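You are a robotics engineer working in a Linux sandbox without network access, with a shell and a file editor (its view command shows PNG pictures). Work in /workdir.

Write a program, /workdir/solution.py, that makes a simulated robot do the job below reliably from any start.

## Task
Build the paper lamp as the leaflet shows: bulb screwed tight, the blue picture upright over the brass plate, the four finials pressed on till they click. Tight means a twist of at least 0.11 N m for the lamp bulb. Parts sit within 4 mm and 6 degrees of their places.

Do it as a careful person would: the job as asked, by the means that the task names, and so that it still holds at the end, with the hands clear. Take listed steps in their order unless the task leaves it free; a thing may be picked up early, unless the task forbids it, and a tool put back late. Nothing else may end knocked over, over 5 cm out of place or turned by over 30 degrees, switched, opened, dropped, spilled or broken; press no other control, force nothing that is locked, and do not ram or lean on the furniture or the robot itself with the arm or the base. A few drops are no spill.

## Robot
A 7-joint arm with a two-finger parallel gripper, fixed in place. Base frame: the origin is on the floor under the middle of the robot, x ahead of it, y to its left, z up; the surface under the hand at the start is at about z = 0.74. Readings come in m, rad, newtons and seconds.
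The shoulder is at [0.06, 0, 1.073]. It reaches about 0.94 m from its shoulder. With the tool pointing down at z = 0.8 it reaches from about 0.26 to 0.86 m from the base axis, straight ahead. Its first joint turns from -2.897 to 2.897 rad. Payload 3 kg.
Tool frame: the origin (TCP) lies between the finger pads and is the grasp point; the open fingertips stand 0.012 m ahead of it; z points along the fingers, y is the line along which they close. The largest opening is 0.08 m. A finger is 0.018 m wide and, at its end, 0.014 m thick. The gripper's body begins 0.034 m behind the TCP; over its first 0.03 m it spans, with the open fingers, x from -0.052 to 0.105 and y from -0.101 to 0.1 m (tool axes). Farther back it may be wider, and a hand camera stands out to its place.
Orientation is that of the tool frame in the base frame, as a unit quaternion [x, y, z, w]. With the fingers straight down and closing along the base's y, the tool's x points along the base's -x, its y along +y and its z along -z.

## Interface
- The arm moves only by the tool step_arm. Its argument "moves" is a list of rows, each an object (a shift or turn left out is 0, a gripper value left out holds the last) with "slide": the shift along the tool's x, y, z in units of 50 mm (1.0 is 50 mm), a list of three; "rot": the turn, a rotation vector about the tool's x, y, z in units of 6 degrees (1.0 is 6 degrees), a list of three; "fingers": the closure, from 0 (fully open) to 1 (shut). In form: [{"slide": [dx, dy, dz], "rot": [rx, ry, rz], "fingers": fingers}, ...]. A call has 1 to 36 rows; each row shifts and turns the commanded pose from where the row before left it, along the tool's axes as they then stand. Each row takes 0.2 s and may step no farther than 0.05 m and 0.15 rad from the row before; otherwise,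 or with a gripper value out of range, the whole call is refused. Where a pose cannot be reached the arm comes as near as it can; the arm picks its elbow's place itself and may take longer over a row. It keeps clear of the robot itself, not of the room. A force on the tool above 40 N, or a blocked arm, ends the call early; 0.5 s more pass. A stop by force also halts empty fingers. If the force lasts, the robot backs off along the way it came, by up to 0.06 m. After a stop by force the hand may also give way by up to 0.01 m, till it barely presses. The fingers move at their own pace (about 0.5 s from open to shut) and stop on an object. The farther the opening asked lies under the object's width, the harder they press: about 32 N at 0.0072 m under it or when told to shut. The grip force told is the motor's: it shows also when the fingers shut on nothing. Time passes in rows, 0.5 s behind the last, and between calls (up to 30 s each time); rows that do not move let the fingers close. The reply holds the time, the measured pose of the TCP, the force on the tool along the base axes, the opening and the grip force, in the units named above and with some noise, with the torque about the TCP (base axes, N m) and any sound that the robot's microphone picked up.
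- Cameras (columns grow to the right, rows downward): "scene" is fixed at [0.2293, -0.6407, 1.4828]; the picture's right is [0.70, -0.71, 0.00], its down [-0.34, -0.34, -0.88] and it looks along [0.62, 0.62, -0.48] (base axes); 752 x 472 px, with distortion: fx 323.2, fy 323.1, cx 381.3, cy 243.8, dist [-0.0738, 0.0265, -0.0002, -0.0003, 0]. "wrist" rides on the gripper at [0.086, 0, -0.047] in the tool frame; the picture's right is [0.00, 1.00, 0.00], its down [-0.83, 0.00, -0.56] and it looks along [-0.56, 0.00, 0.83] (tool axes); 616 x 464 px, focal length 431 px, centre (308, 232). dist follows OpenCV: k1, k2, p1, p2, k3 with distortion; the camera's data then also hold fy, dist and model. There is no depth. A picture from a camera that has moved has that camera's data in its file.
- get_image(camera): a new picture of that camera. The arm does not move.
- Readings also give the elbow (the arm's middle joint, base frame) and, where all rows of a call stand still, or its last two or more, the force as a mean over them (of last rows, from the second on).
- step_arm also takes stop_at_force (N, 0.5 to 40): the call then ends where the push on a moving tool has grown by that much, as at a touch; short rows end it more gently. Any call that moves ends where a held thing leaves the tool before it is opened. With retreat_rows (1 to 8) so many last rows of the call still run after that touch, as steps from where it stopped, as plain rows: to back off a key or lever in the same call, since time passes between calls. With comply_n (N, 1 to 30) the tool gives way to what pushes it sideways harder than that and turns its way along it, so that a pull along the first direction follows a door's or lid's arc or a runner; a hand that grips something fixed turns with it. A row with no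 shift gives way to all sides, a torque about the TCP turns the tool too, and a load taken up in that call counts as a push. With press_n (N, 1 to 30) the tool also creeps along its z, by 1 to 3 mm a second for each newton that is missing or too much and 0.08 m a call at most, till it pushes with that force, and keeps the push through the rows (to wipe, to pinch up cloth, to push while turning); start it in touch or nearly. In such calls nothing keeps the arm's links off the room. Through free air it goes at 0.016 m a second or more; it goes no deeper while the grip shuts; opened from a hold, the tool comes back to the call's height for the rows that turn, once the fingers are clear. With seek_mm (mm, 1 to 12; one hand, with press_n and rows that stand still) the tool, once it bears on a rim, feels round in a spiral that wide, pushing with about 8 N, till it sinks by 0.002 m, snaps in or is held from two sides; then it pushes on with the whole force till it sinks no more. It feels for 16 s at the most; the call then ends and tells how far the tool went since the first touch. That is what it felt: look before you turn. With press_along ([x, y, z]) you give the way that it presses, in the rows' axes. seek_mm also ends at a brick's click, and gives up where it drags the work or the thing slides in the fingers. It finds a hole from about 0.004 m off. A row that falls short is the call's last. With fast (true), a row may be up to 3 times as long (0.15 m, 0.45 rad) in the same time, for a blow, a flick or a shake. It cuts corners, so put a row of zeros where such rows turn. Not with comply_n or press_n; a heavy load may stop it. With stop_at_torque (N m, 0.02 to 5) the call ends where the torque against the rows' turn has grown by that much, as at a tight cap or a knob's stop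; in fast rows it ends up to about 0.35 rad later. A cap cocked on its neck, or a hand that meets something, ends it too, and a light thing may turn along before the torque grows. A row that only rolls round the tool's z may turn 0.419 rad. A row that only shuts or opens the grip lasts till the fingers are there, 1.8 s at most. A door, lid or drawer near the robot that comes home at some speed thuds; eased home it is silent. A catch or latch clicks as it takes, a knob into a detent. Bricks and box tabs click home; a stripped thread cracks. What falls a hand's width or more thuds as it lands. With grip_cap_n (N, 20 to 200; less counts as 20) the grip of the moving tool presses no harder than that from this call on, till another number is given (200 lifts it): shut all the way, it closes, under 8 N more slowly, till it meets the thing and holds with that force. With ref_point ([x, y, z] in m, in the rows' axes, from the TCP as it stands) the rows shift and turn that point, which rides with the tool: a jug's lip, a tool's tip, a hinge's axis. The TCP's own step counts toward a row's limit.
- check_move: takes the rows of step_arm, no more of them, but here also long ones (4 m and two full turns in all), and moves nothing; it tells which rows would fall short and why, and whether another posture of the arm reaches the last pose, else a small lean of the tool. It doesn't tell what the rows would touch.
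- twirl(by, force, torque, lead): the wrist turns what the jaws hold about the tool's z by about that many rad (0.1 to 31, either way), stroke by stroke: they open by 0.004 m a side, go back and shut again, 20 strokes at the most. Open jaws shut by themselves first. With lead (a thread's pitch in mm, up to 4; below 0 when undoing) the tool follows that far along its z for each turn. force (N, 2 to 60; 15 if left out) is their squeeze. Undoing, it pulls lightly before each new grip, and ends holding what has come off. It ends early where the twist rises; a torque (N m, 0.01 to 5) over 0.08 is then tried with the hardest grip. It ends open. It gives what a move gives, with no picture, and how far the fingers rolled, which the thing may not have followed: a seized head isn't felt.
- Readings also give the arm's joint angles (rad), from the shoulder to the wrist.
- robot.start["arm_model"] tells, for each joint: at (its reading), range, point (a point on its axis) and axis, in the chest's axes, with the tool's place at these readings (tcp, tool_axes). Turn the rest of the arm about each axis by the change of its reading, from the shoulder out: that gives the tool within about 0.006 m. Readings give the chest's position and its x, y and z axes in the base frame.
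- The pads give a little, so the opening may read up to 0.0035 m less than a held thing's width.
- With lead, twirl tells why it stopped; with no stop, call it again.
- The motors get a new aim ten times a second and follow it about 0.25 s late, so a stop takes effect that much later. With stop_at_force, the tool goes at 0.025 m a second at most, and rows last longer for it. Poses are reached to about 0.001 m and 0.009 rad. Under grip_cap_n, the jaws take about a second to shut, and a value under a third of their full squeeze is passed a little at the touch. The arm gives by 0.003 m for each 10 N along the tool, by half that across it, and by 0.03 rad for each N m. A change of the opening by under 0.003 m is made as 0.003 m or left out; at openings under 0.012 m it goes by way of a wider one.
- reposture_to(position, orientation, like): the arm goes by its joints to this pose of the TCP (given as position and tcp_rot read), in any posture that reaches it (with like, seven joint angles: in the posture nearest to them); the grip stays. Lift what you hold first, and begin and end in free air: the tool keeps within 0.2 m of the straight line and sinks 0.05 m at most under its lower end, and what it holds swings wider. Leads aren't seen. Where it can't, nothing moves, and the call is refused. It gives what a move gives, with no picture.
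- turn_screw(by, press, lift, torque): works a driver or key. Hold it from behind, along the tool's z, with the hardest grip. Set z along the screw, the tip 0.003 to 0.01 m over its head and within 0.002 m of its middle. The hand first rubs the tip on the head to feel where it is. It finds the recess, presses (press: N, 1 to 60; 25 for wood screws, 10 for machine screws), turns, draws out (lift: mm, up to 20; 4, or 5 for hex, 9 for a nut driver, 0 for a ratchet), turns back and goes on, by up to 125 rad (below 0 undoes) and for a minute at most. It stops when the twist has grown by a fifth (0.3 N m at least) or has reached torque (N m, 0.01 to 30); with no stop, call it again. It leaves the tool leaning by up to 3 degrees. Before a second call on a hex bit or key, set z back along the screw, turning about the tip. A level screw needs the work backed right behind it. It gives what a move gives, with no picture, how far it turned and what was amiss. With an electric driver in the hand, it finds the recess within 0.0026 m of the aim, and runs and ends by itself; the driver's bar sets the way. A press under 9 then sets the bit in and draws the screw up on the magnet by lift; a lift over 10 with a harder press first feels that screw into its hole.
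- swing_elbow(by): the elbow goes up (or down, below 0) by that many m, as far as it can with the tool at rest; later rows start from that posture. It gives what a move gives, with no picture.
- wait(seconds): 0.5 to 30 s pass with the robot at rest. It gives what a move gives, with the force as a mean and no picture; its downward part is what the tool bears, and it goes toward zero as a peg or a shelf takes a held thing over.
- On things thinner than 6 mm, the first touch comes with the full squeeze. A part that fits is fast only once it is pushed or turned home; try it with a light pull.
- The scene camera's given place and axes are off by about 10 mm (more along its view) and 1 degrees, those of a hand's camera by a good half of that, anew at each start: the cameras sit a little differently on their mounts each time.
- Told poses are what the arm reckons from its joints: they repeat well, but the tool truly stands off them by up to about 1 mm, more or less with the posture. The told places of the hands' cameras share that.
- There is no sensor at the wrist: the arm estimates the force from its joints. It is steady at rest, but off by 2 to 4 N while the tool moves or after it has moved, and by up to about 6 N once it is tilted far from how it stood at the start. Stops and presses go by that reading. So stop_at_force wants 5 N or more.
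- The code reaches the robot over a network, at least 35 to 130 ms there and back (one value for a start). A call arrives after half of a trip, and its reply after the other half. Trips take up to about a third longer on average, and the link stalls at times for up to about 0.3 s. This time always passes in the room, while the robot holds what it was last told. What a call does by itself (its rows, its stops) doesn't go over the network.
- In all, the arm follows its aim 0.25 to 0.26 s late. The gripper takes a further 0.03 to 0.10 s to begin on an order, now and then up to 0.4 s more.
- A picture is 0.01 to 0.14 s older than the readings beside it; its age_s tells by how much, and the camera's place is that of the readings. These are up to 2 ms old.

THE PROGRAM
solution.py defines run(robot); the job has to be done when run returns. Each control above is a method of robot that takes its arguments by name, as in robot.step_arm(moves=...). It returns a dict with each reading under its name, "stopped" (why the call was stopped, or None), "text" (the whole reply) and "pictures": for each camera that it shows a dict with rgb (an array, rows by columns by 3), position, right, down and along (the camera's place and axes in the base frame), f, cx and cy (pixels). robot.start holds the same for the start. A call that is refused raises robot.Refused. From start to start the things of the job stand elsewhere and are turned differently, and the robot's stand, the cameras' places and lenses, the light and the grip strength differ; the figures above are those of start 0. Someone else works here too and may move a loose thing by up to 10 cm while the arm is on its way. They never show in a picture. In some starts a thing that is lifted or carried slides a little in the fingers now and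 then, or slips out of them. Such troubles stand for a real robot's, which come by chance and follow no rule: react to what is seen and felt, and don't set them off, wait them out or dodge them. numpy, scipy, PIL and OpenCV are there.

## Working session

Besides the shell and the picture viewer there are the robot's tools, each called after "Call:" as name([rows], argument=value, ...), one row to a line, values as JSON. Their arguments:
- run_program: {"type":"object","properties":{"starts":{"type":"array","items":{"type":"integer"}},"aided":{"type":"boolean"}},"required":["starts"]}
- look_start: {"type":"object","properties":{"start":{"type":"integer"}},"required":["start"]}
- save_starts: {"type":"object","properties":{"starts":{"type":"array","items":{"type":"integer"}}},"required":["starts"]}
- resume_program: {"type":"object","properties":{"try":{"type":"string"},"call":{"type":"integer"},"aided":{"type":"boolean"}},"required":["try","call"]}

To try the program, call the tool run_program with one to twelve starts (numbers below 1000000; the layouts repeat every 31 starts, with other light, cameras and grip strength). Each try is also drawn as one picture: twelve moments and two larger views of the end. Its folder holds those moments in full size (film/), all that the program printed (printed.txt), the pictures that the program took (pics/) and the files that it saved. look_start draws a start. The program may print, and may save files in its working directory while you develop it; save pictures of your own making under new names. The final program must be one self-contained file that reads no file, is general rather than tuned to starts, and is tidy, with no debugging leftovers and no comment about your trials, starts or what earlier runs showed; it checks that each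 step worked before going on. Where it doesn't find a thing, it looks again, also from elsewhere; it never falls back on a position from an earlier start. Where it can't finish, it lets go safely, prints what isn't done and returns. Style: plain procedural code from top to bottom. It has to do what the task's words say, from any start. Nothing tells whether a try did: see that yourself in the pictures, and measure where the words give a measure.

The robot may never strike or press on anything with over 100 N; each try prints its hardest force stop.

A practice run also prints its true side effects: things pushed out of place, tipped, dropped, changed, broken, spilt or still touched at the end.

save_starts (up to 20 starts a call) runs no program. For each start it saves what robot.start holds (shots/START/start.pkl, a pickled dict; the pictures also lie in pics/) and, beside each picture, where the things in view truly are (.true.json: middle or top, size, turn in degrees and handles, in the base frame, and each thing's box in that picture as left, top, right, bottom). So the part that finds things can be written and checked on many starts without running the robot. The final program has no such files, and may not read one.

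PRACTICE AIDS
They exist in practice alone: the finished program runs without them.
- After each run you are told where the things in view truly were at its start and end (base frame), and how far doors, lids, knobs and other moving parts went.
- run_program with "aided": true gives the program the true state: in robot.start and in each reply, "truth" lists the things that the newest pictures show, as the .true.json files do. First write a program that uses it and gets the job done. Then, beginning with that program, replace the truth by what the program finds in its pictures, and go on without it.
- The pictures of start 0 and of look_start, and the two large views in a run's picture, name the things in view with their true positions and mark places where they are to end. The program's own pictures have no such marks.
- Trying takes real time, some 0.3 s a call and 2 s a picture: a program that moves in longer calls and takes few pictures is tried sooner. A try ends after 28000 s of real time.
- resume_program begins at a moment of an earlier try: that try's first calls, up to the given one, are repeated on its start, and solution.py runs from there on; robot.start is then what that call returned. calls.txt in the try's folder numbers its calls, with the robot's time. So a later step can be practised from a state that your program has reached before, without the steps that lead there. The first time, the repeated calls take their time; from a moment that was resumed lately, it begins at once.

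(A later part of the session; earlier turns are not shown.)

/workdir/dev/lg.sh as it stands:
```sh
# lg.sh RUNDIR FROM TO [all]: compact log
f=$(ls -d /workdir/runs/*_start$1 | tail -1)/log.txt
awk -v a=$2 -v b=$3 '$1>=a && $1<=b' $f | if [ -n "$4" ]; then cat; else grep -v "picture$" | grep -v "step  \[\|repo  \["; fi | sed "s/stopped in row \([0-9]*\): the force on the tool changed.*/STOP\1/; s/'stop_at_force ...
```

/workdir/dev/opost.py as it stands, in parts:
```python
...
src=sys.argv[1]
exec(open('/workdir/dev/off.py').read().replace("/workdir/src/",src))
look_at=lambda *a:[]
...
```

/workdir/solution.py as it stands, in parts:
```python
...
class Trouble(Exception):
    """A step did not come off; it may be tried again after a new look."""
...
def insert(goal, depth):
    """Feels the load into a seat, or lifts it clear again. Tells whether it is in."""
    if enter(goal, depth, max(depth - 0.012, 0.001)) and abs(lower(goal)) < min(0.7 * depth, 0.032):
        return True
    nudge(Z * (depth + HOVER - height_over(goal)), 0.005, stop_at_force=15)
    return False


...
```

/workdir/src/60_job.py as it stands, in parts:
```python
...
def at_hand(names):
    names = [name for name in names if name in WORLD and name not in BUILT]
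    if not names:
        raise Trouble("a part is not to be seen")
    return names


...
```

Call:
run_program(starts=[1,3,4,6,7,9,10,12,15,17], aided=true)

```text
start 1: the program ran to its end; ended at 458 s after 288 calls; force stops 0; side effects: none; picture: runs/064_start1/film.png
truly, at the start (base frame, m): paper lamp base middle [0.729, -0.036, 0.767], turned -73.0 degrees; lamp post middle [0.8, 0.415, 0.847], turned 0.0 degrees; lamp post middle [0.8, 0.365, 0.847], turned -90.0 degrees; lamp post middle [0.8, 0.315, 0.847], turned 90.0 degrees; lamp post middle [0.8, 0.265, 0.847], turned 180.0 degrees; white lattice panel middle [0.813, -0.22, 0.825], turned -90.0 degrees; white lattice panel middle [0.763, -0.22, 0.825], turned -90.0 degrees; white lattice panel middle [0.717, -0.22, 0.825], turned -90.0 degrees; blue picture panel middle [0.663, -0.22, 0.825], turned -90.0 degrees; lamp top frame middle [0.678, 0.466, 0.769], turned -74.0 degrees; lamp bulb middle [0.574, 0.203, 0.755], turned 163.0 degrees; brass finial middle [0.717, 0.186, 0.749], turned -13.0 degrees; brass finial middle [0.586, 0.278, 0.749], turned 26.0 degrees; brass finial middle [0.558, 0.01, 0.749], turned -64.0 degrees; brass finial middle [0.619, 0.115, 0.749], turned 31.0 degrees
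truly, at the end (base frame, m): paper lamp base middle [0.727, -0.031, 0.767], turned -66.0 degrees; lamp post middle [0.696, -0.111, 0.857], turned 24.0 degrees; lamp post middle [0.934, 0.348, 0.75], turned 73.0 degrees; lamp post middle [0.758, 0.048, 0.857], turned -156.0 degrees; lamp post middle [0.806, -0.062, 0.857], turned 114.0 degrees; white lattice panel middle [0.813, -0.22, 0.825], turned -90.0 degrees; white lattice panel middle [0.763, -0.22, 0.825], turned -90.0 degrees; white lattice panel middle [0.717, -0.22, 0.825], turned -90.0 degrees; blue picture panel middle [0.663, -0.22, 0.825], turned -90.0 degrees; lamp top frame middle [0.678, 0.466, 0.769], turned -74.0 degrees; lamp bulb middle [0.574, 0.203, 0.755], turned 163.0 degrees; brass finial middle [0.717, 0.186, 0.749], turned -13.0 degrees; brass finial middle [0.586, 0.278, 0.749], turned 26.0 degrees; brass finial middle [0.558, 0.01, 0.749], turned -64.0 degrees; brass finial middle [0.619, 0.115, 0.749], turned 31.0 degrees
262 DROP post:1 k 2 found [0.94 0.35 0.75]
311 Trouble: a part is not to be seen.
341 Trouble: a part is not to be seen.
366 Trouble: a part is not to be seen.
395 Trouble: a part is not to be seen.
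423 Trouble: a part is not to be seen.
451 Trouble: a part is not to be seen.
458 FAILED

start 3: the program ran to its end; ended at 438 s after 257 calls; force stops 0; side effects: none; picture: runs/064_start3/film.png
truly, at the start (base frame, m): paper lamp base middle [0.77, 0.043, 0.767], turned -98.0 degrees; lamp post middle [0.75, 0.515, 0.847], turned 0.0 degrees; lamp post middle [0.75, 0.465, 0.847], turned -90.0 degrees; lamp post middle [0.75, 0.415, 0.847], turned 90.0 degrees; lamp post middle [0.75, 0.365, 0.847], turned 180.0 degrees; white lattice panel middle [0.763, -0.12, 0.825], turned -90.0 degrees; white lattice panel middle [0.713, -0.12, 0.825], turned -90.0 degrees; white lattice panel middle [0.667, -0.12, 0.825], turned -90.0 degrees; blue picture panel middle [0.613, -0.12, 0.825], turned -90.0 degrees; lamp top frame middle [0.607, 0.472, 0.769], turned 61.0 degrees; lamp bulb middle [0.546, 0.084, 0.755], turned 146.0 degrees; brass finial middle [0.764, 0.18, 0.749], turned -160.0 degrees; brass finial middle [0.727, 0.244, 0.749], turned -5.0 degrees; brass finial middle [0.496, -0.064, 0.749], turned 4.0 degrees; brass finial middle [0.467, -0.125, 0.749], turned 86.0 degrees
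truly, at the end (base frame, m): paper lamp base middle [0.72, 0.074, 0.767], turned -90.0 degrees; lamp post middle [0.66, 0.014, 0.857], turned 0.0 degrees; lamp post middle [0.66, 0.133, 0.857], turned -91.0 degrees; lamp post middle [0.78, 0.013, 0.857], turned 90.0 degrees; lamp post middle [0.781, 0.134, 0.857], turned 180.0 degrees; white lattice panel middle [0.763, -0.12, 0.825], turned -90.0 degrees; white lattice panel middle [0.713, -0.12, 0.825], turned -90.0 degrees; white lattice panel middle [0.667, -0.12, 0.825], turned -90.0 degrees; blue picture panel middle [0.613, -0.12, 0.825], turned -90.0 degrees; lamp top frame middle [0.607, 0.472, 0.769], turned 61.0 degrees; lamp bulb middle [0.546, 0.084, 0.755], turned 146.0 degrees; brass finial middle [0.646, 0.188, 0.749], turned -98.0 degrees; brass finial middle [0.727, 0.244, 0.749], turned -5.0 degrees; brass finial middle [0.496, -0.064, 0.749], turned 4.0 degrees; brass finial middle [0.467, -0.125, 0.749], turned 86.0 degrees
231 DROP post:3 k 0 found [0.61 0.31 0.75]
438 end ['post:3', 'post:2', 'post:1', 'post:0']

start 4: the program ran to its end; ended at 357 s after 201 calls; force stops 0; side effects: none; picture: runs/064_start4/film.png
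truly, at the start (base frame, m): paper lamp base middle [0.693, 0.157, 0.767], turned -81.0 degrees; lamp post middle [0.75, 0.515, 0.847], turned 0.0 degrees; lamp post middle [0.75, 0.465, 0.847], turned -90.0 degrees; lamp post middle [0.75, 0.415, 0.847], turned 90.0 degrees; lamp post middle [0.75, 0.365, 0.847], turned 180.0 degrees; white lattice panel middle [0.763, -0.12, 0.825], turned -90.0 degrees; white lattice panel middle [0.713, -0.12, 0.825], turned -90.0 degrees; white lattice panel middle [0.667, -0.12, 0.825], turned -90.0 degrees; blue picture panel middle [0.613, -0.12, 0.825], turned -90.0 degrees; lamp top frame middle [0.604, 0.4, 0.769], turned -97.0 degrees; lamp bulb middle [0.491, 0.069, 0.755], turned -37.0 degrees; brass finial middle [0.818, 0.192, 0.749], turned 28.0 degrees; brass finial middle [0.52, 0.209, 0.749], turned -46.0 degrees; brass finial middle [0.55, 0.081, 0.749], turned 116.0 degrees; brass finial middle [0.463, 0.39, 0.749], turned -140.0 degrees
truly, at the end (base frame, m): paper lamp base middle [0.693, 0.157, 0.767], turned -81.0 degrees; lamp post middle [0.642, 0.089, 0.857], turned 9.0 degrees; lamp post middle [0.624, 0.207, 0.857], turned -81.0 degrees; lamp post middle [0.761, 0.106, 0.857], turned 99.0 degrees; lamp post middle [0.743, 0.225, 0.857], turned -171.0 degrees; white lattice panel middle [0.763, -0.12, 0.825], turned -90.0 degrees; white lattice panel middle [0.713, -0.12, 0.825], turned -90.0 degrees; white lattice panel middle [0.667, -0.12, 0.825], turned -90.0 degrees; blue picture panel middle [0.613, -0.12, 0.825], turned -90.0 degrees; lamp top frame middle [0.604, 0.4, 0.769], turned -97.0 degrees; lamp bulb middle [0.491, 0.069, 0.755], turned -37.0 degrees; brass finial middle [0.541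, 0.282, 0.749], turned 90.0 degrees; brass finial middle [0.52, 0.209, 0.749], turned -46.0 degrees; brass finial middle [0.55, 0.081, 0.749], turned 116.0 degrees; brass finial middle [0.463, 0.39, 0.749], turned -140.0 degrees
196 DROP post:3 k 0 found [0.75 0.36 0.85]
357 end ['post:3', 'post:2', 'post:1', 'post:0']

start 6: the program ran to its end; ended at 718 s after 407 calls; force stops 0; side effects: none; picture: runs/064_start6/film.png
truly, at the start (base frame, m): paper lamp base middle [0.723, -0.031, 0.767], turned -81.0 degrees; lamp post middle [0.75, 0.415, 0.847], turned 0.0 degrees; lamp post middle [0.75, 0.365, 0.847], turned -90.0 degrees; lamp post middle [0.75, 0.315, 0.847], turned 90.0 degrees; lamp post middle [0.75, 0.265, 0.847], turned 180.0 degrees; white lattice panel middle [0.763, -0.22, 0.825], turned -90.0 degrees; white lattice panel middle [0.713, -0.22, 0.825], turned -90.0 degrees; white lattice panel middle [0.667, -0.22, 0.825], turned -90.0 degrees; blue picture panel middle [0.613, -0.22, 0.825], turned -90.0 degrees; lamp top frame middle [0.612, 0.47, 0.769], turned -6.0 degrees; lamp bulb middle [0.704, -0.316, 0.755], turned -178.0 degrees; brass finial middle [0.764, 0.108, 0.749], turned -118.0 degrees; brass finial middle [0.605, 0.176, 0.749], turned -173.0 degrees; brass finial middle [0.664, 0.173, 0.749], turned -127.0 degrees; brass finial middle [0.56, 0.352, 0.749], turned -78.0 degrees
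truly, at the end (base frame, m): paper lamp base middle [0.723, -0.031, 0.767], turned -81.0 degrees; lamp post middle [0.75, 0.415, 0.847], turned 0.0 degrees; lamp post middle [0.75, 0.374, 0.848], turned -90.0 degrees; lamp post middle [0.752, 0.347, 0.862], turned 90.0 degrees; lamp post middle [0.792, -0.081, 0.857], turned 99.0 degrees; white lattice panel middle [0.763, -0.22, 0.825], turned -90.0 degrees; white lattice panel middle [0.713, -0.22, 0.825], turned -90.0 degrees; white lattice panel middle [0.667, -0.22, 0.825], turned -90.0 degrees; blue picture panel middle [0.613, -0.22, 0.825], turned -90.0 degrees; lamp top frame middle [0.612, 0.47, 0.769], turned -6.0 degrees; lamp bulb middle [0.704, -0.316, 0.755], turned -178.0 degrees; brass finial middle [0.614, 0.269, 0.749], turned 166.0 degrees; brass finial middle [0.605, 0.176, 0.749], turned -173.0 degrees; brass finial middle [0.664, 0.173, 0.749], turned -127.0 degrees; brass finial middle [0.56, 0.352, 0.749], turned -78.0 degrees
225 DROP post:2 k 0 found None
274 Trouble: the fingers did not get hold of the post.
358 Trouble: the grooves of the posts are not to be made out.
450 Trouble: the grooves of the posts are not to be made out.
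536 Trouble: the grooves of the posts are not to be made out.
626 Trouble: the grooves of the posts are not to be made out.
715 Trouble: the grooves of the posts are not to be made out.
718 FAILED

start 7: the program ran to its end; ended at 853 s after 531 calls; force stops 0; side effects: none; picture: runs/064_start7/film.png
truly, at the start (base frame, m): paper lamp base middle [0.647, 0.042, 0.767], turned -88.0 degrees; lamp post middle [0.7, 0.515, 0.847], turned 0.0 degrees; lamp post middle [0.7, 0.465, 0.847], turned -90.0 degrees; lamp post middle [0.7, 0.415, 0.847], turned 90.0 degrees; lamp post middle [0.7, 0.365, 0.847], turned 180.0 degrees; white lattice panel middle [0.713, -0.12, 0.825], turned -90.0 degrees; white lattice panel middle [0.663, -0.12, 0.825], turned -90.0 degrees; white lattice panel middle [0.617, -0.12, 0.825], turned -90.0 degrees; blue picture panel middle [0.563, -0.12, 0.825], turned -90.0 degrees; lamp top frame middle [0.517, 0.419, 0.769], turned 11.0 degrees; lamp bulb middle [0.456, 0.129, 0.755], turned -156.0 degrees; brass finial middle [0.609, 0.222, 0.749], turned 20.0 degrees; brass finial middle [0.65, 0.287, 0.749], turned 173.0 degrees; brass finial middle [0.708, 0.182, 0.749], turned -38.0 degrees; brass finial middle [0.765, 0.179, 0.749], turned 79.0 degrees
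truly, at the end (base frame, m): paper lamp base middle [0.645, 0.07, 0.767], turned -80.0 degrees; lamp post middle [0.822, 0.483, 0.75], turned 63.0 degrees; lamp post middle [0.596, 0.001, 0.857], turned 10.0 degrees; lamp post middle [0.714, 0.021, 0.857], turned 100.0 degrees; lamp post middle [0.694, 0.14, 0.857], turned -170.0 degrees; white lattice panel middle [0.713, -0.12, 0.825], turned -90.0 degrees; white lattice panel middle [0.663, -0.12, 0.825], turned -90.0 degrees; white lattice panel middle [0.617, -0.12, 0.825], turned -90.0 degrees; blue picture panel middle [0.563, -0.12, 0.825], turned -90.0 degrees; lamp top frame middle [0.517, 0.419, 0.769], turned 11.0 degrees; lamp bulb middle [0.456, 0.129, 0.755], turned -156.0 degrees; brass finial middle [0.609, 0.222, 0.749], turned 20.0 degrees; brass finial middle [0.65, 0.287, 0.749], turned 173.0 degrees; brass finial middle [0.486, 0.261, 0.749], turned 45.0 degrees; brass finial middle [0.581, 0.3, 0.749], turned -1.0 degrees
330 DROP post:0 k 2 found None
342 Trouble: the fingers did not get hold of the post.
435 Trouble: the fingers did not get hold of the post.
523 Trouble: the fingers did not get hold of the post.
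618 Trouble: the fingers did not get hold of the post.
708 Trouble: a part is not to be seen.
737 Trouble: a part is not to be seen.
765 Trouble: a part is not to be seen.
791 Trouble: a part is not to be seen.
820 Trouble: a part is not to be seen.
846 Trouble: a part is not to be seen.
853 FAILED

start 9: the program ran to its end; ended at 441 s after 287 calls; force stops 0; side effects: none; picture: runs/064_start9/film.png
truly, at the start (base frame, m): paper lamp base middle [0.65, 0.125, 0.767], turned 96.0 degrees; lamp post middle [0.75, 0.415, 0.847], turned 0.0 degrees; lamp post middle [0.75, 0.365, 0.847], turned -90.0 degrees; lamp post middle [0.75, 0.315, 0.847], turned 90.0 degrees; lamp post middle [0.75, 0.265, 0.847], turned 180.0 degrees; white lattice panel middle [0.763, -0.22, 0.825], turned -90.0 degrees; white lattice panel middle [0.713, -0.22, 0.825], turned -90.0 degrees; white lattice panel middle [0.667, -0.22, 0.825], turned -90.0 degrees; blue picture panel middle [0.613, -0.22, 0.825], turned -90.0 degrees; lamp top frame middle [0.576, 0.449, 0.769], turned -129.0 degrees; lamp bulb middle [0.532, -0.207, 0.755], turned 83.0 degrees; brass finial middle [0.663, 0.281, 0.749], turned 40.0 degrees; brass finial middle [0.775, 0.07, 0.749], turned 142.0 degrees; brass finial middle [0.499, 0.149, 0.749], turned -110.0 degrees; brass finial middle [0.54, 0.261, 0.749], turned -58.0 degrees
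truly, at the end (base frame, m): paper lamp base middle [0.65, 0.125, 0.767], turned 96.0 degrees; lamp post middle [0.717, 0.072, 0.857], turned 96.0 degrees; lamp post middle [0.584, 0.178, 0.857], turned -84.0 degrees; lamp post middle [0.812, 0.175, 0.75], turned -165.0 degrees; lamp post middle [0.703, 0.191, 0.857], turned -174.0 degrees; white lattice panel middle [0.763, -0.22, 0.825], turned -90.0 degrees; white lattice panel middle [0.713, -0.22, 0.825], turned -90.0 degrees; white lattice panel middle [0.667, -0.22, 0.825], turned -90.0 degrees; blue picture panel middle [0.613, -0.22, 0.825], turned -90.0 degrees; lamp top frame middle [0.576, 0.449, 0.769], turned -129.0 degrees; lamp bulb middle [0.532, -0.207, 0.755], turned 83.0 degrees; brass finial middle [0.663, 0.281, 0.749], turned 40.0 degrees; brass finial middle [0.502, 0.322, 0.749], turned -60.0 degrees; brass finial middle [0.499, 0.149, 0.749], turned -110.0 degrees; brass finial middle [0.54, 0.261, 0.749], turned -58.0 degrees
205 DROP post:2 k 1 found [0.81 0.18 0.75]
304 Trouble: a part is not to be seen.
332 Trouble: a part is not to be seen.
359 Trouble: a part is not to be seen.
384 Trouble: a part is not to be seen.
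411 Trouble: a part is not to be seen.
436 Trouble: a part is not to be seen.
441 FAILED

start 10: the program ran to its end; ended at 412 s after 236 calls; force stops 1, the hardest at 40 N; side effects: none; picture: runs/064_start10/film.png
truly, at the start (base frame, m): paper lamp base middle [0.663, 0.157, 0.767], turned 14.0 degrees; lamp post middle [0.7, 0.465, 0.847], turned 0.0 degrees; lamp post middle [0.7, 0.415, 0.847], turned -90.0 degrees; lamp post middle [0.7, 0.365, 0.847], turned 90.0 degrees; lamp post middle [0.7, 0.315, 0.847], turned 180.0 degrees; white lattice panel middle [0.713, -0.17, 0.825], turned -90.0 degrees; white lattice panel middle [0.663, -0.17, 0.825], turned -90.0 degrees; white lattice panel middle [0.617, -0.17, 0.825], turned -90.0 degrees; blue picture panel middle [0.563, -0.17, 0.825], turned -90.0 degrees; lamp top frame middle [0.546, 0.461, 0.769], turned 133.0 degrees; lamp bulb middle [0.497, -0.193, 0.755], turned -36.0 degrees; brass finial middle [0.489, 0.153, 0.749], turned -1.0 degrees; brass finial middle [0.561, -0.046, 0.749], turned 63.0 degrees; brass finial middle [0.603, 0.315, 0.749], turned -91.0 degrees; brass finial middle [0.522, -0.114, 0.749], turned -118.0 degrees
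truly, at the end (base frame, m): paper lamp base middle [0.663, 0.157, 0.767], turned 14.0 degrees; lamp post middle [0.59, 0.2, 0.857], turned -76.0 degrees; lamp post middle [0.706, 0.229, 0.857], turned -166.0 degrees; lamp post middle [0.619, 0.084, 0.857], turned 14.0 degrees; lamp post middle [0.736, 0.113, 0.857], turned 104.0 degrees; white lattice panel middle [0.713, -0.17, 0.825], turned -90.0 degrees; white lattice panel middle [0.663, -0.17, 0.825], turned -90.0 degrees; white lattice panel middle [0.617, -0.17, 0.825], turned -90.0 degrees; blue picture panel middle [0.563, -0.17, 0.825], turned -90.0 degrees; lamp top frame middle [0.546, 0.461, 0.769], turned 133.0 degrees; lamp bulb middle [0.497, -0.193, 0.755], turned -36.0 degrees; brass finial middle [0.489, 0.153, 0.749], turned -1.0 degrees; brass finial middle [0.561, -0.046, 0.749], turned 63.0 degrees; brass finial middle [0.603, 0.315, 0.749], turned -91.0 degrees; brass finial middle [0.522, -0.114, 0.749], turned -118.0 degrees
168 DROP post:2 k 0 found [0.83 0.37 0.75]
411 end ['post:3', 'post:1', 'post:2', 'post:0']

start 12: the program ran to its end; ended at 575 s after 354 calls; force stops 0; side effects: none; picture: runs/064_start12/film.png
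truly, at the start (base frame, m): paper lamp base middle [0.568, 0.064, 0.767], turned 24.0 degrees; lamp post middle [0.65, 0.415, 0.847], turned 0.0 degrees; lamp post middle [0.65, 0.365, 0.847], turned -90.0 degrees; lamp post middle [0.65, 0.315, 0.847], turned 90.0 degrees; lamp post middle [0.65, 0.265, 0.847], turned 180.0 degrees; white lattice panel middle [0.663, -0.22, 0.825], turned -90.0 degrees; white lattice panel middle [0.613, -0.22, 0.825], turned -90.0 degrees; white lattice panel middle [0.567, -0.22, 0.825], turned -90.0 degrees; blue picture panel middle [0.513, -0.22, 0.825], turned -90.0 degrees; lamp top frame middle [0.538, 0.384, 0.769], turned -94.0 degrees; lamp bulb middle [0.672, -0.079, 0.755], turned 121.0 degrees; brass finial middle [0.427, 0.102, 0.749], turned 68.0 degrees; brass finial middle [0.608, -0.089, 0.749], turned -10.0 degrees; brass finial middle [0.423, 0.039, 0.749], turned -122.0 degrees; brass finial middle [0.418, -0.222, 0.749], turned -130.0 degrees
truly, at the end (base frame, m): paper lamp base middle [0.568, 0.064, 0.767], turned 24.0 degrees; lamp post middle [0.489, 0.095, 0.857], turned -66.0 degrees; lamp post middle [0.598, 0.144, 0.857], turned -155.0 degrees; lamp post middle [0.539, -0.015, 0.857], turned 25.0 degrees; lamp post middle [0.648, 0.034, 0.857], turned 114.0 degrees; white lattice panel middle [0.663, -0.22, 0.825], turned -90.0 degrees; white lattice panel middle [0.613, -0.22, 0.825], turned -90.0 degrees; white lattice panel middle [0.567, -0.22, 0.825], turned -90.0 degrees; blue picture panel middle [0.513, -0.22, 0.825], turned -90.0 degrees; lamp top frame middle [0.538, 0.384, 0.769], turned -94.0 degrees; lamp bulb middle [0.672, -0.079, 0.755], turned 121.0 degrees; brass finial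 middle [0.434, -0.167, 0.749], turned 31.0 degrees; brass finial middle [0.438, 0.23, 0.749], turned 0.0 degrees; brass finial middle [0.506, 0.241, 0.749], turned -165.0 degrees; brass finial middle [0.418, -0.222, 0.749], turned -130.0 degrees
111 Trouble: the finial slipped out of the fingers.
192 Trouble: the finial slipped out of the fingers.
458 DROP post:3 k 3 found [0.78 0.43 0.75]
575 end ['post:0', 'post:2', 'post:1', 'post:3']

start 15: the program ran to its end; ended at 489 s after 292 calls; force stops 0; side effects: none; picture: runs/064_start15/film.png
truly, at the start (base frame, m): paper lamp base middle [0.65, 0.153, 0.767], turned 4.0 degrees; lamp post middle [0.7, 0.515, 0.847], turned 0.0 degrees; lamp post middle [0.7, 0.465, 0.847], turned -90.0 degrees; lamp post middle [0.7, 0.415, 0.847], turned 90.0 degrees; lamp post middle [0.7, 0.365, 0.847], turned 180.0 degrees; white lattice panel middle [0.713, -0.12, 0.825], turned -90.0 degrees; white lattice panel middle [0.663, -0.12, 0.825], turned -90.0 degrees; white lattice panel middle [0.617, -0.12, 0.825], turned -90.0 degrees; blue picture panel middle [0.563, -0.12, 0.825], turned -90.0 degrees; lamp top frame middle [0.565, 0.459, 0.769], turned -77.0 degrees; lamp bulb middle [0.777, -0.027, 0.755], turned -107.0 degrees; brass finial middle [0.576, -0.029, 0.749], turned -157.0 degrees; brass finial middle [0.774, 0.333, 0.749], turned 172.0 degrees; brass finial middle [0.505, 0.163, 0.749], turned -30.0 degrees; brass finial middle [0.498, 0.095, 0.749], turned -119.0 degrees
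truly, at the end (base frame, m): paper lamp base middle [0.65, 0.153, 0.767], turned 4.0 degrees; lamp post middle [0.715, 0.098, 0.857], turned 94.0 degrees; lamp post middle [0.586, 0.209, 0.857], turned -86.0 degrees; lamp post middle [0.594, 0.089, 0.857], turned 4.0 degrees; lamp post middle [0.705, 0.217, 0.857], turned -176.0 degrees; white lattice panel middle [0.713, -0.12, 0.825], turned -90.0 degrees; white lattice panel middle [0.663, -0.12, 0.825], turned -90.0 degrees; white lattice panel middle [0.617, -0.12, 0.825], turned -90.0 degrees; blue picture panel middle [0.563, -0.12, 0.825], turned -90.0 degrees; lamp top frame middle [0.565, 0.459, 0.769], turned -77.0 degrees; lamp bulb middle [0.777, -0.027, 0.755], turned -107.0 degrees; brass finial middle [0.576, -0.029, 0.749], turned -157.0 degrees; brass finial middle [0.494, 0.307, 0.749], turned -1.0 degrees; brass finial middle [0.505, 0.163, 0.749], turned -30.0 degrees; brass finial middle [0.498, 0.095, 0.749], turned -119.0 degrees
213 DROP post:2 k 1 found [0.83 0.45 0.75]
352 Trouble: a part is not to be seen.
489 end ['post:3', 'post:0', 'post:1', 'post:2']

start 17: the program ran to its end; ended at 480 s after 296 calls; force stops 0; side effects: none; picture: runs/064_start17/film.png
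truly, at the start (base frame, m): paper lamp base middle [0.77, 0.195, 0.767], turned 102.0 degrees; lamp post middle [0.75, 0.515, 0.847], turned 0.0 degrees; lamp post middle [0.75, 0.465, 0.847], turned -90.0 degrees; lamp post middle [0.75, 0.415, 0.847], turned 90.0 degrees; lamp post middle [0.75, 0.365, 0.847], turned 180.0 degrees; white lattice panel middle [0.763, -0.12, 0.825], turned -90.0 degrees; white lattice panel middle [0.713, -0.12, 0.825], turned -90.0 degrees; white lattice panel middle [0.667, -0.12, 0.825], turned -90.0 degrees; blue picture panel middle [0.613, -0.12, 0.825], turned -90.0 degrees; lamp top frame middle [0.613, 0.454, 0.769], turned 62.0 degrees; lamp bulb middle [0.891, -0.158, 0.755], turned -16.0 degrees; brass finial middle [0.478, 0.401, 0.749], turned -48.0 degrees; brass finial middle [0.759, 0.02, 0.749], turned 152.0 degrees; brass finial middle [0.731, -0.029, 0.749], turned 47.0 degrees; brass finial middle [0.644, 0.046, 0.749], turned -4.0 degrees
truly, at the end (base frame, m): paper lamp base middle [0.705, 0.186, 0.767], turned 101.0 degrees; lamp post middle [0.635, 0.233, 0.857], turned -78.0 degrees; lamp post middle [0.658, 0.116, 0.857], turned 11.0 degrees; lamp post middle [0.776, 0.139, 0.857], turned 101.0 degrees; lamp post middle [0.752, 0.256, 0.857], turned -169.0 degrees; white lattice panel middle [0.763, -0.12, 0.825], turned -90.0 degrees; white lattice panel middle [0.713, -0.12, 0.825], turned -90.0 degrees; white lattice panel middle [0.667, -0.12, 0.825], turned -90.0 degrees; blue picture panel middle [0.613, -0.12, 0.825], turned -90.0 degrees; lamp top frame middle [0.61, 0.451, 0.769], turned 62.0 degrees; lamp bulb middle [0.891, -0.158, 0.755], turned -16.0 degrees; brass finial middle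 [0.478, 0.401, 0.749], turned -48.0 degrees; brass finial middle [0.544, 0.328, 0.749], turned -165.0 degrees; brass finial middle [0.731, -0.029, 0.749], turned 47.0 degrees; brass finial middle [0.547, 0.166, 0.749], turned 75.0 degrees
334 DROP post:1 k 2 found None
369 Trouble: a part is not to be seen.
480 end ['post:3', 'post:2', 'post:0', 'post:1']
```

```bash
cd /workdir && grep -l "post slipped" runs/*/printed.txt | while read f; do echo $(dirname $f | xargs basename) "|" $(tail -1 $f | cut -c1-40); done; echo; ls -d runs/*_start* | wc -l; cat runs/0{46,55,58,59}_*/printed.txt | grep Trouble | sort | uniq -c | sort -rn; python3 - <<'E'
from PIL import Image
im=Image.new('RGB',(1280,800))
for k,s in enumerate((1,6,7,9)):
    p=Image.open(f'/workdir/runs/064_start{s}/film.png').crop((0,600,640,1000)); im.paste(p,(k%2*640,k//2*400))
im.save('/tmp/m2.png')
E
bash dev/lg.sh 7 325 440 | grep -v "follow finial\|follow post rack\|follow b\|follow frame" | head -24
```

```text
020_start173 | 502 Not done.
024_start186 | 929 Not seen in place: ['panel:0']
025_start223 | 930 The lamp is built.
035_start526 | 605 Not done: the post 0 is not in place
059_start565 | Not done: the post 0 is not in place; th

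255
      6 Trouble: the fingers did not get hold of the finial.
      6 Trouble: a part is not to be seen.
      5 Trouble: the finial does not go onto its peg.
      5 Trouble: the bulb has moved.
      4 Trouble: the panel has slid in the fingers.
      3 Trouble: the finial slipped out of the fingers.
      2 Trouble: the post has slid down to its peg.
      2 Trouble: the frame slipped out of the fingers.
      2 Trouble: the bulb is not where it should be.
      1 Trouble: the post slipped out of the fingers.
      1 Trouble: the frame is not where it should be.
      1 Trouble: the finial is not where it should be.
      1 Trouble: the finial is not fast in its seat.
      1 Trouble: the finial has shifted in the fingers.
      1 Trouble: the finial does not go into its seat.
 325.1 follow post:0 False [(0.05, 22)] e-t [-262.42 -597.34 -110.86] dyaw 87.1 tilt 91.9 true 0
 328.3 follow post:0 False [(0.21, 115)] e-t [-386.37 -471. -83. ] dyaw -127.4 tilt 90.0 true 0
 330.5 follow post:0 False [(0.17, 94)] e-t [-386.39 -471. -83. ] dyaw -128.9 tilt 90.0 true 0
 330.5 search post:0 False [(0.7, 251), (0.7, 249), (0.7, 247)] 
 330.5 PRINT DROP post:0 k 2 found None
 330.5 TAKE post:1 at [699.27 464.86 763.98] lean 15 skew 0 w 36
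 337.6 follow post:1 False [(0.13, 64)] e-t [-0.73 8.86 -0.52] dyaw -0.1 tilt 0.0 true 6
 338.7 #202 step {saf: 10} [694.5 465.4 957.1] F [1. 1. 3.] g 36.2 ['STOP3
 341.7 PRINT Trouble: the fingers did not get hold of the post.
 377.4 sits post:0 False (0.05, 45)
 396.4 follow post:0 False [(0.04, 19)] e-t [-242.94 -575.85 -108.53] dyaw 84.2 tilt 91.2 true 0
 399.3 follow post:0 False [(0.07, 25)] e-t [-311.13 -536.74 -83. ] dyaw -62.8 tilt 90.0 true 0
 403.2 follow post:0 False [(0.18, 96)] e-t [-379.36 -447.52 -107. ] dyaw -109.9 tilt 90.0 true 0
 403.2 search post:0 False [(0.55, 158), (0.52, 147), (0.51, 147)] 
 413.4 match post:1 [-1.17 -0.39 0. -0.78] False
 417.8 match post:1 [-1.39 -1.39 0. -0.78] False
 422.1 match post:1 [-1.98 -1.39 0. -0.08] True
 422.1 TAKE post:1 at [699.84 464.68 763.98] lean 15 skew 0 w 36
 429.3 follow post:1 False [(0.33, 162)] e-t [-2.16 8.68 -0.52] dyaw 89.9 tilt 0.0 true 6
 430.4 #257 step {saf: 10} [700.6 462.5 923.3] F [0. 2. 4.] g 36.2 ['STOP8
 435.1 PRINT Trouble: the fingers did not get hold of the post.
```

View /tmp/m2.png

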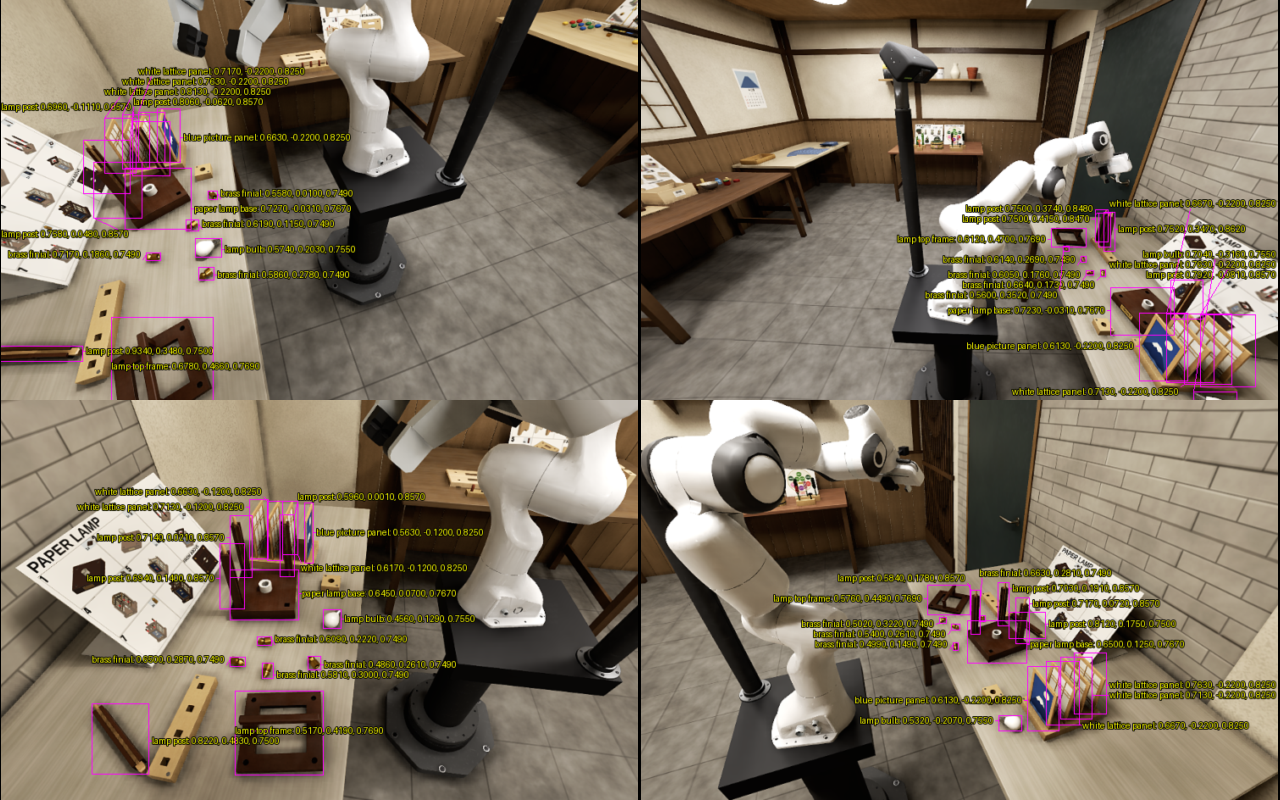

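```bash
cd /workdir && python3 - <<'E'
import sys; sys.path.insert(0,'/workdir/dev'); from ed import *
sub('src/60_job.py','raise Trouble("a part is not to be seen")','raise Trouble("the next part is not to be seen, or not to be got at")')
E
cat src/*.py > solution.py && python3 -m py_compile solution.py && awk 'length>120' solution.py | wc -l && md5sum solution.py && rm -rf keep/src_065 && cp -r src keep/src_065 && cp solution.py keep/final_065.py && diff keep/final_058.py solution.py; grep -c "pickle\|truth\|open(" solution.py
```

```text
0
6eccc9685374dc692e671ecc3ff5a8c3  solution.py
15a16
> RACK_TOP = TABLE + 0.024
700c701
<     """The mask of the pixels that no known thing but the named one covers."""
---
>     """The mask of the pixels that no known thing covers but the named one, or the rack on which a post may lie."""
702c703,704
<     poses, halves, _, _ = scenery(view, dict.fromkeys(with_parts(name, np.eye(4))))
---
>     left_out = [name, "post rack"] if name in POSTS else with_parts(name, np.eye(4))
>     poses, halves, _, _ = scenery(view, dict.fromkeys(left_out))
740c742,745
<     """Fits a thing that rests at about this place, in each turn that its plan leaves open; a finial may also stand."""
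---
>     """Fits a thing that rests at about this place, in each turn that its plan leaves open.
> 
>     A finial may also stand; a post may also lie on its rack or, less likely, be propped up at one end.
>     """
742d746
<     spread, freedom = 0.005 + 0.08 * max(half), PROPPED if name in POSTS else ON_TABLE
744,745c748,753
<     fits = [fit(views, name, pose, freedom, spread, shift(place[:3, 3])) for pose in poses]
<     return max(fits, key=lambda result: result[2])
---
>     starts = [(pose, ON_TABLE) for pose in poses]
>     if name in POSTS:
>         starts += [(shift(Z * height) @ pose, freedom) for pose in poses
>                    for height, freedom in ((RACK_TOP - TABLE, ON_TABLE), (0.002, PROPPED), (0.015, PROPPED))]
>     fits = [fit(views, name, pose, freedom, 0.005 + 0.08 * max(half), shift(place[:3, 3])) for pose, freedom in starts]
>     return fits[np.argmax([result[2] * (0.85 if start[1] == PROPPED else 1) for result, start in zip(fits, starts)])]
1035c1043
<     """A grip, raised as far as the tips of the open fingers need."""
---
>     """A grip, raised till the tips of the open fingers clear the table, or the rack if a post lies on it."""
1036a1045
>     floor = RACK_TOP if name in POSTS and tool[2, 3] > RACK_TOP + 0.005 else TABLE
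1038c1047
<     return invert(WORLD[name]) @ shift(Z * max(TABLE + 0.002 - lowest, 0)) @ tool
---
>     return invert(WORLD[name]) @ shift(Z * max(floor + 0.002 - lowest, 0)) @ tool
1530c1539
<         raise Trouble("a part is not to be seen")
---
>         raise Trouble("the next part is not to be seen, or not to be got at")
0
```

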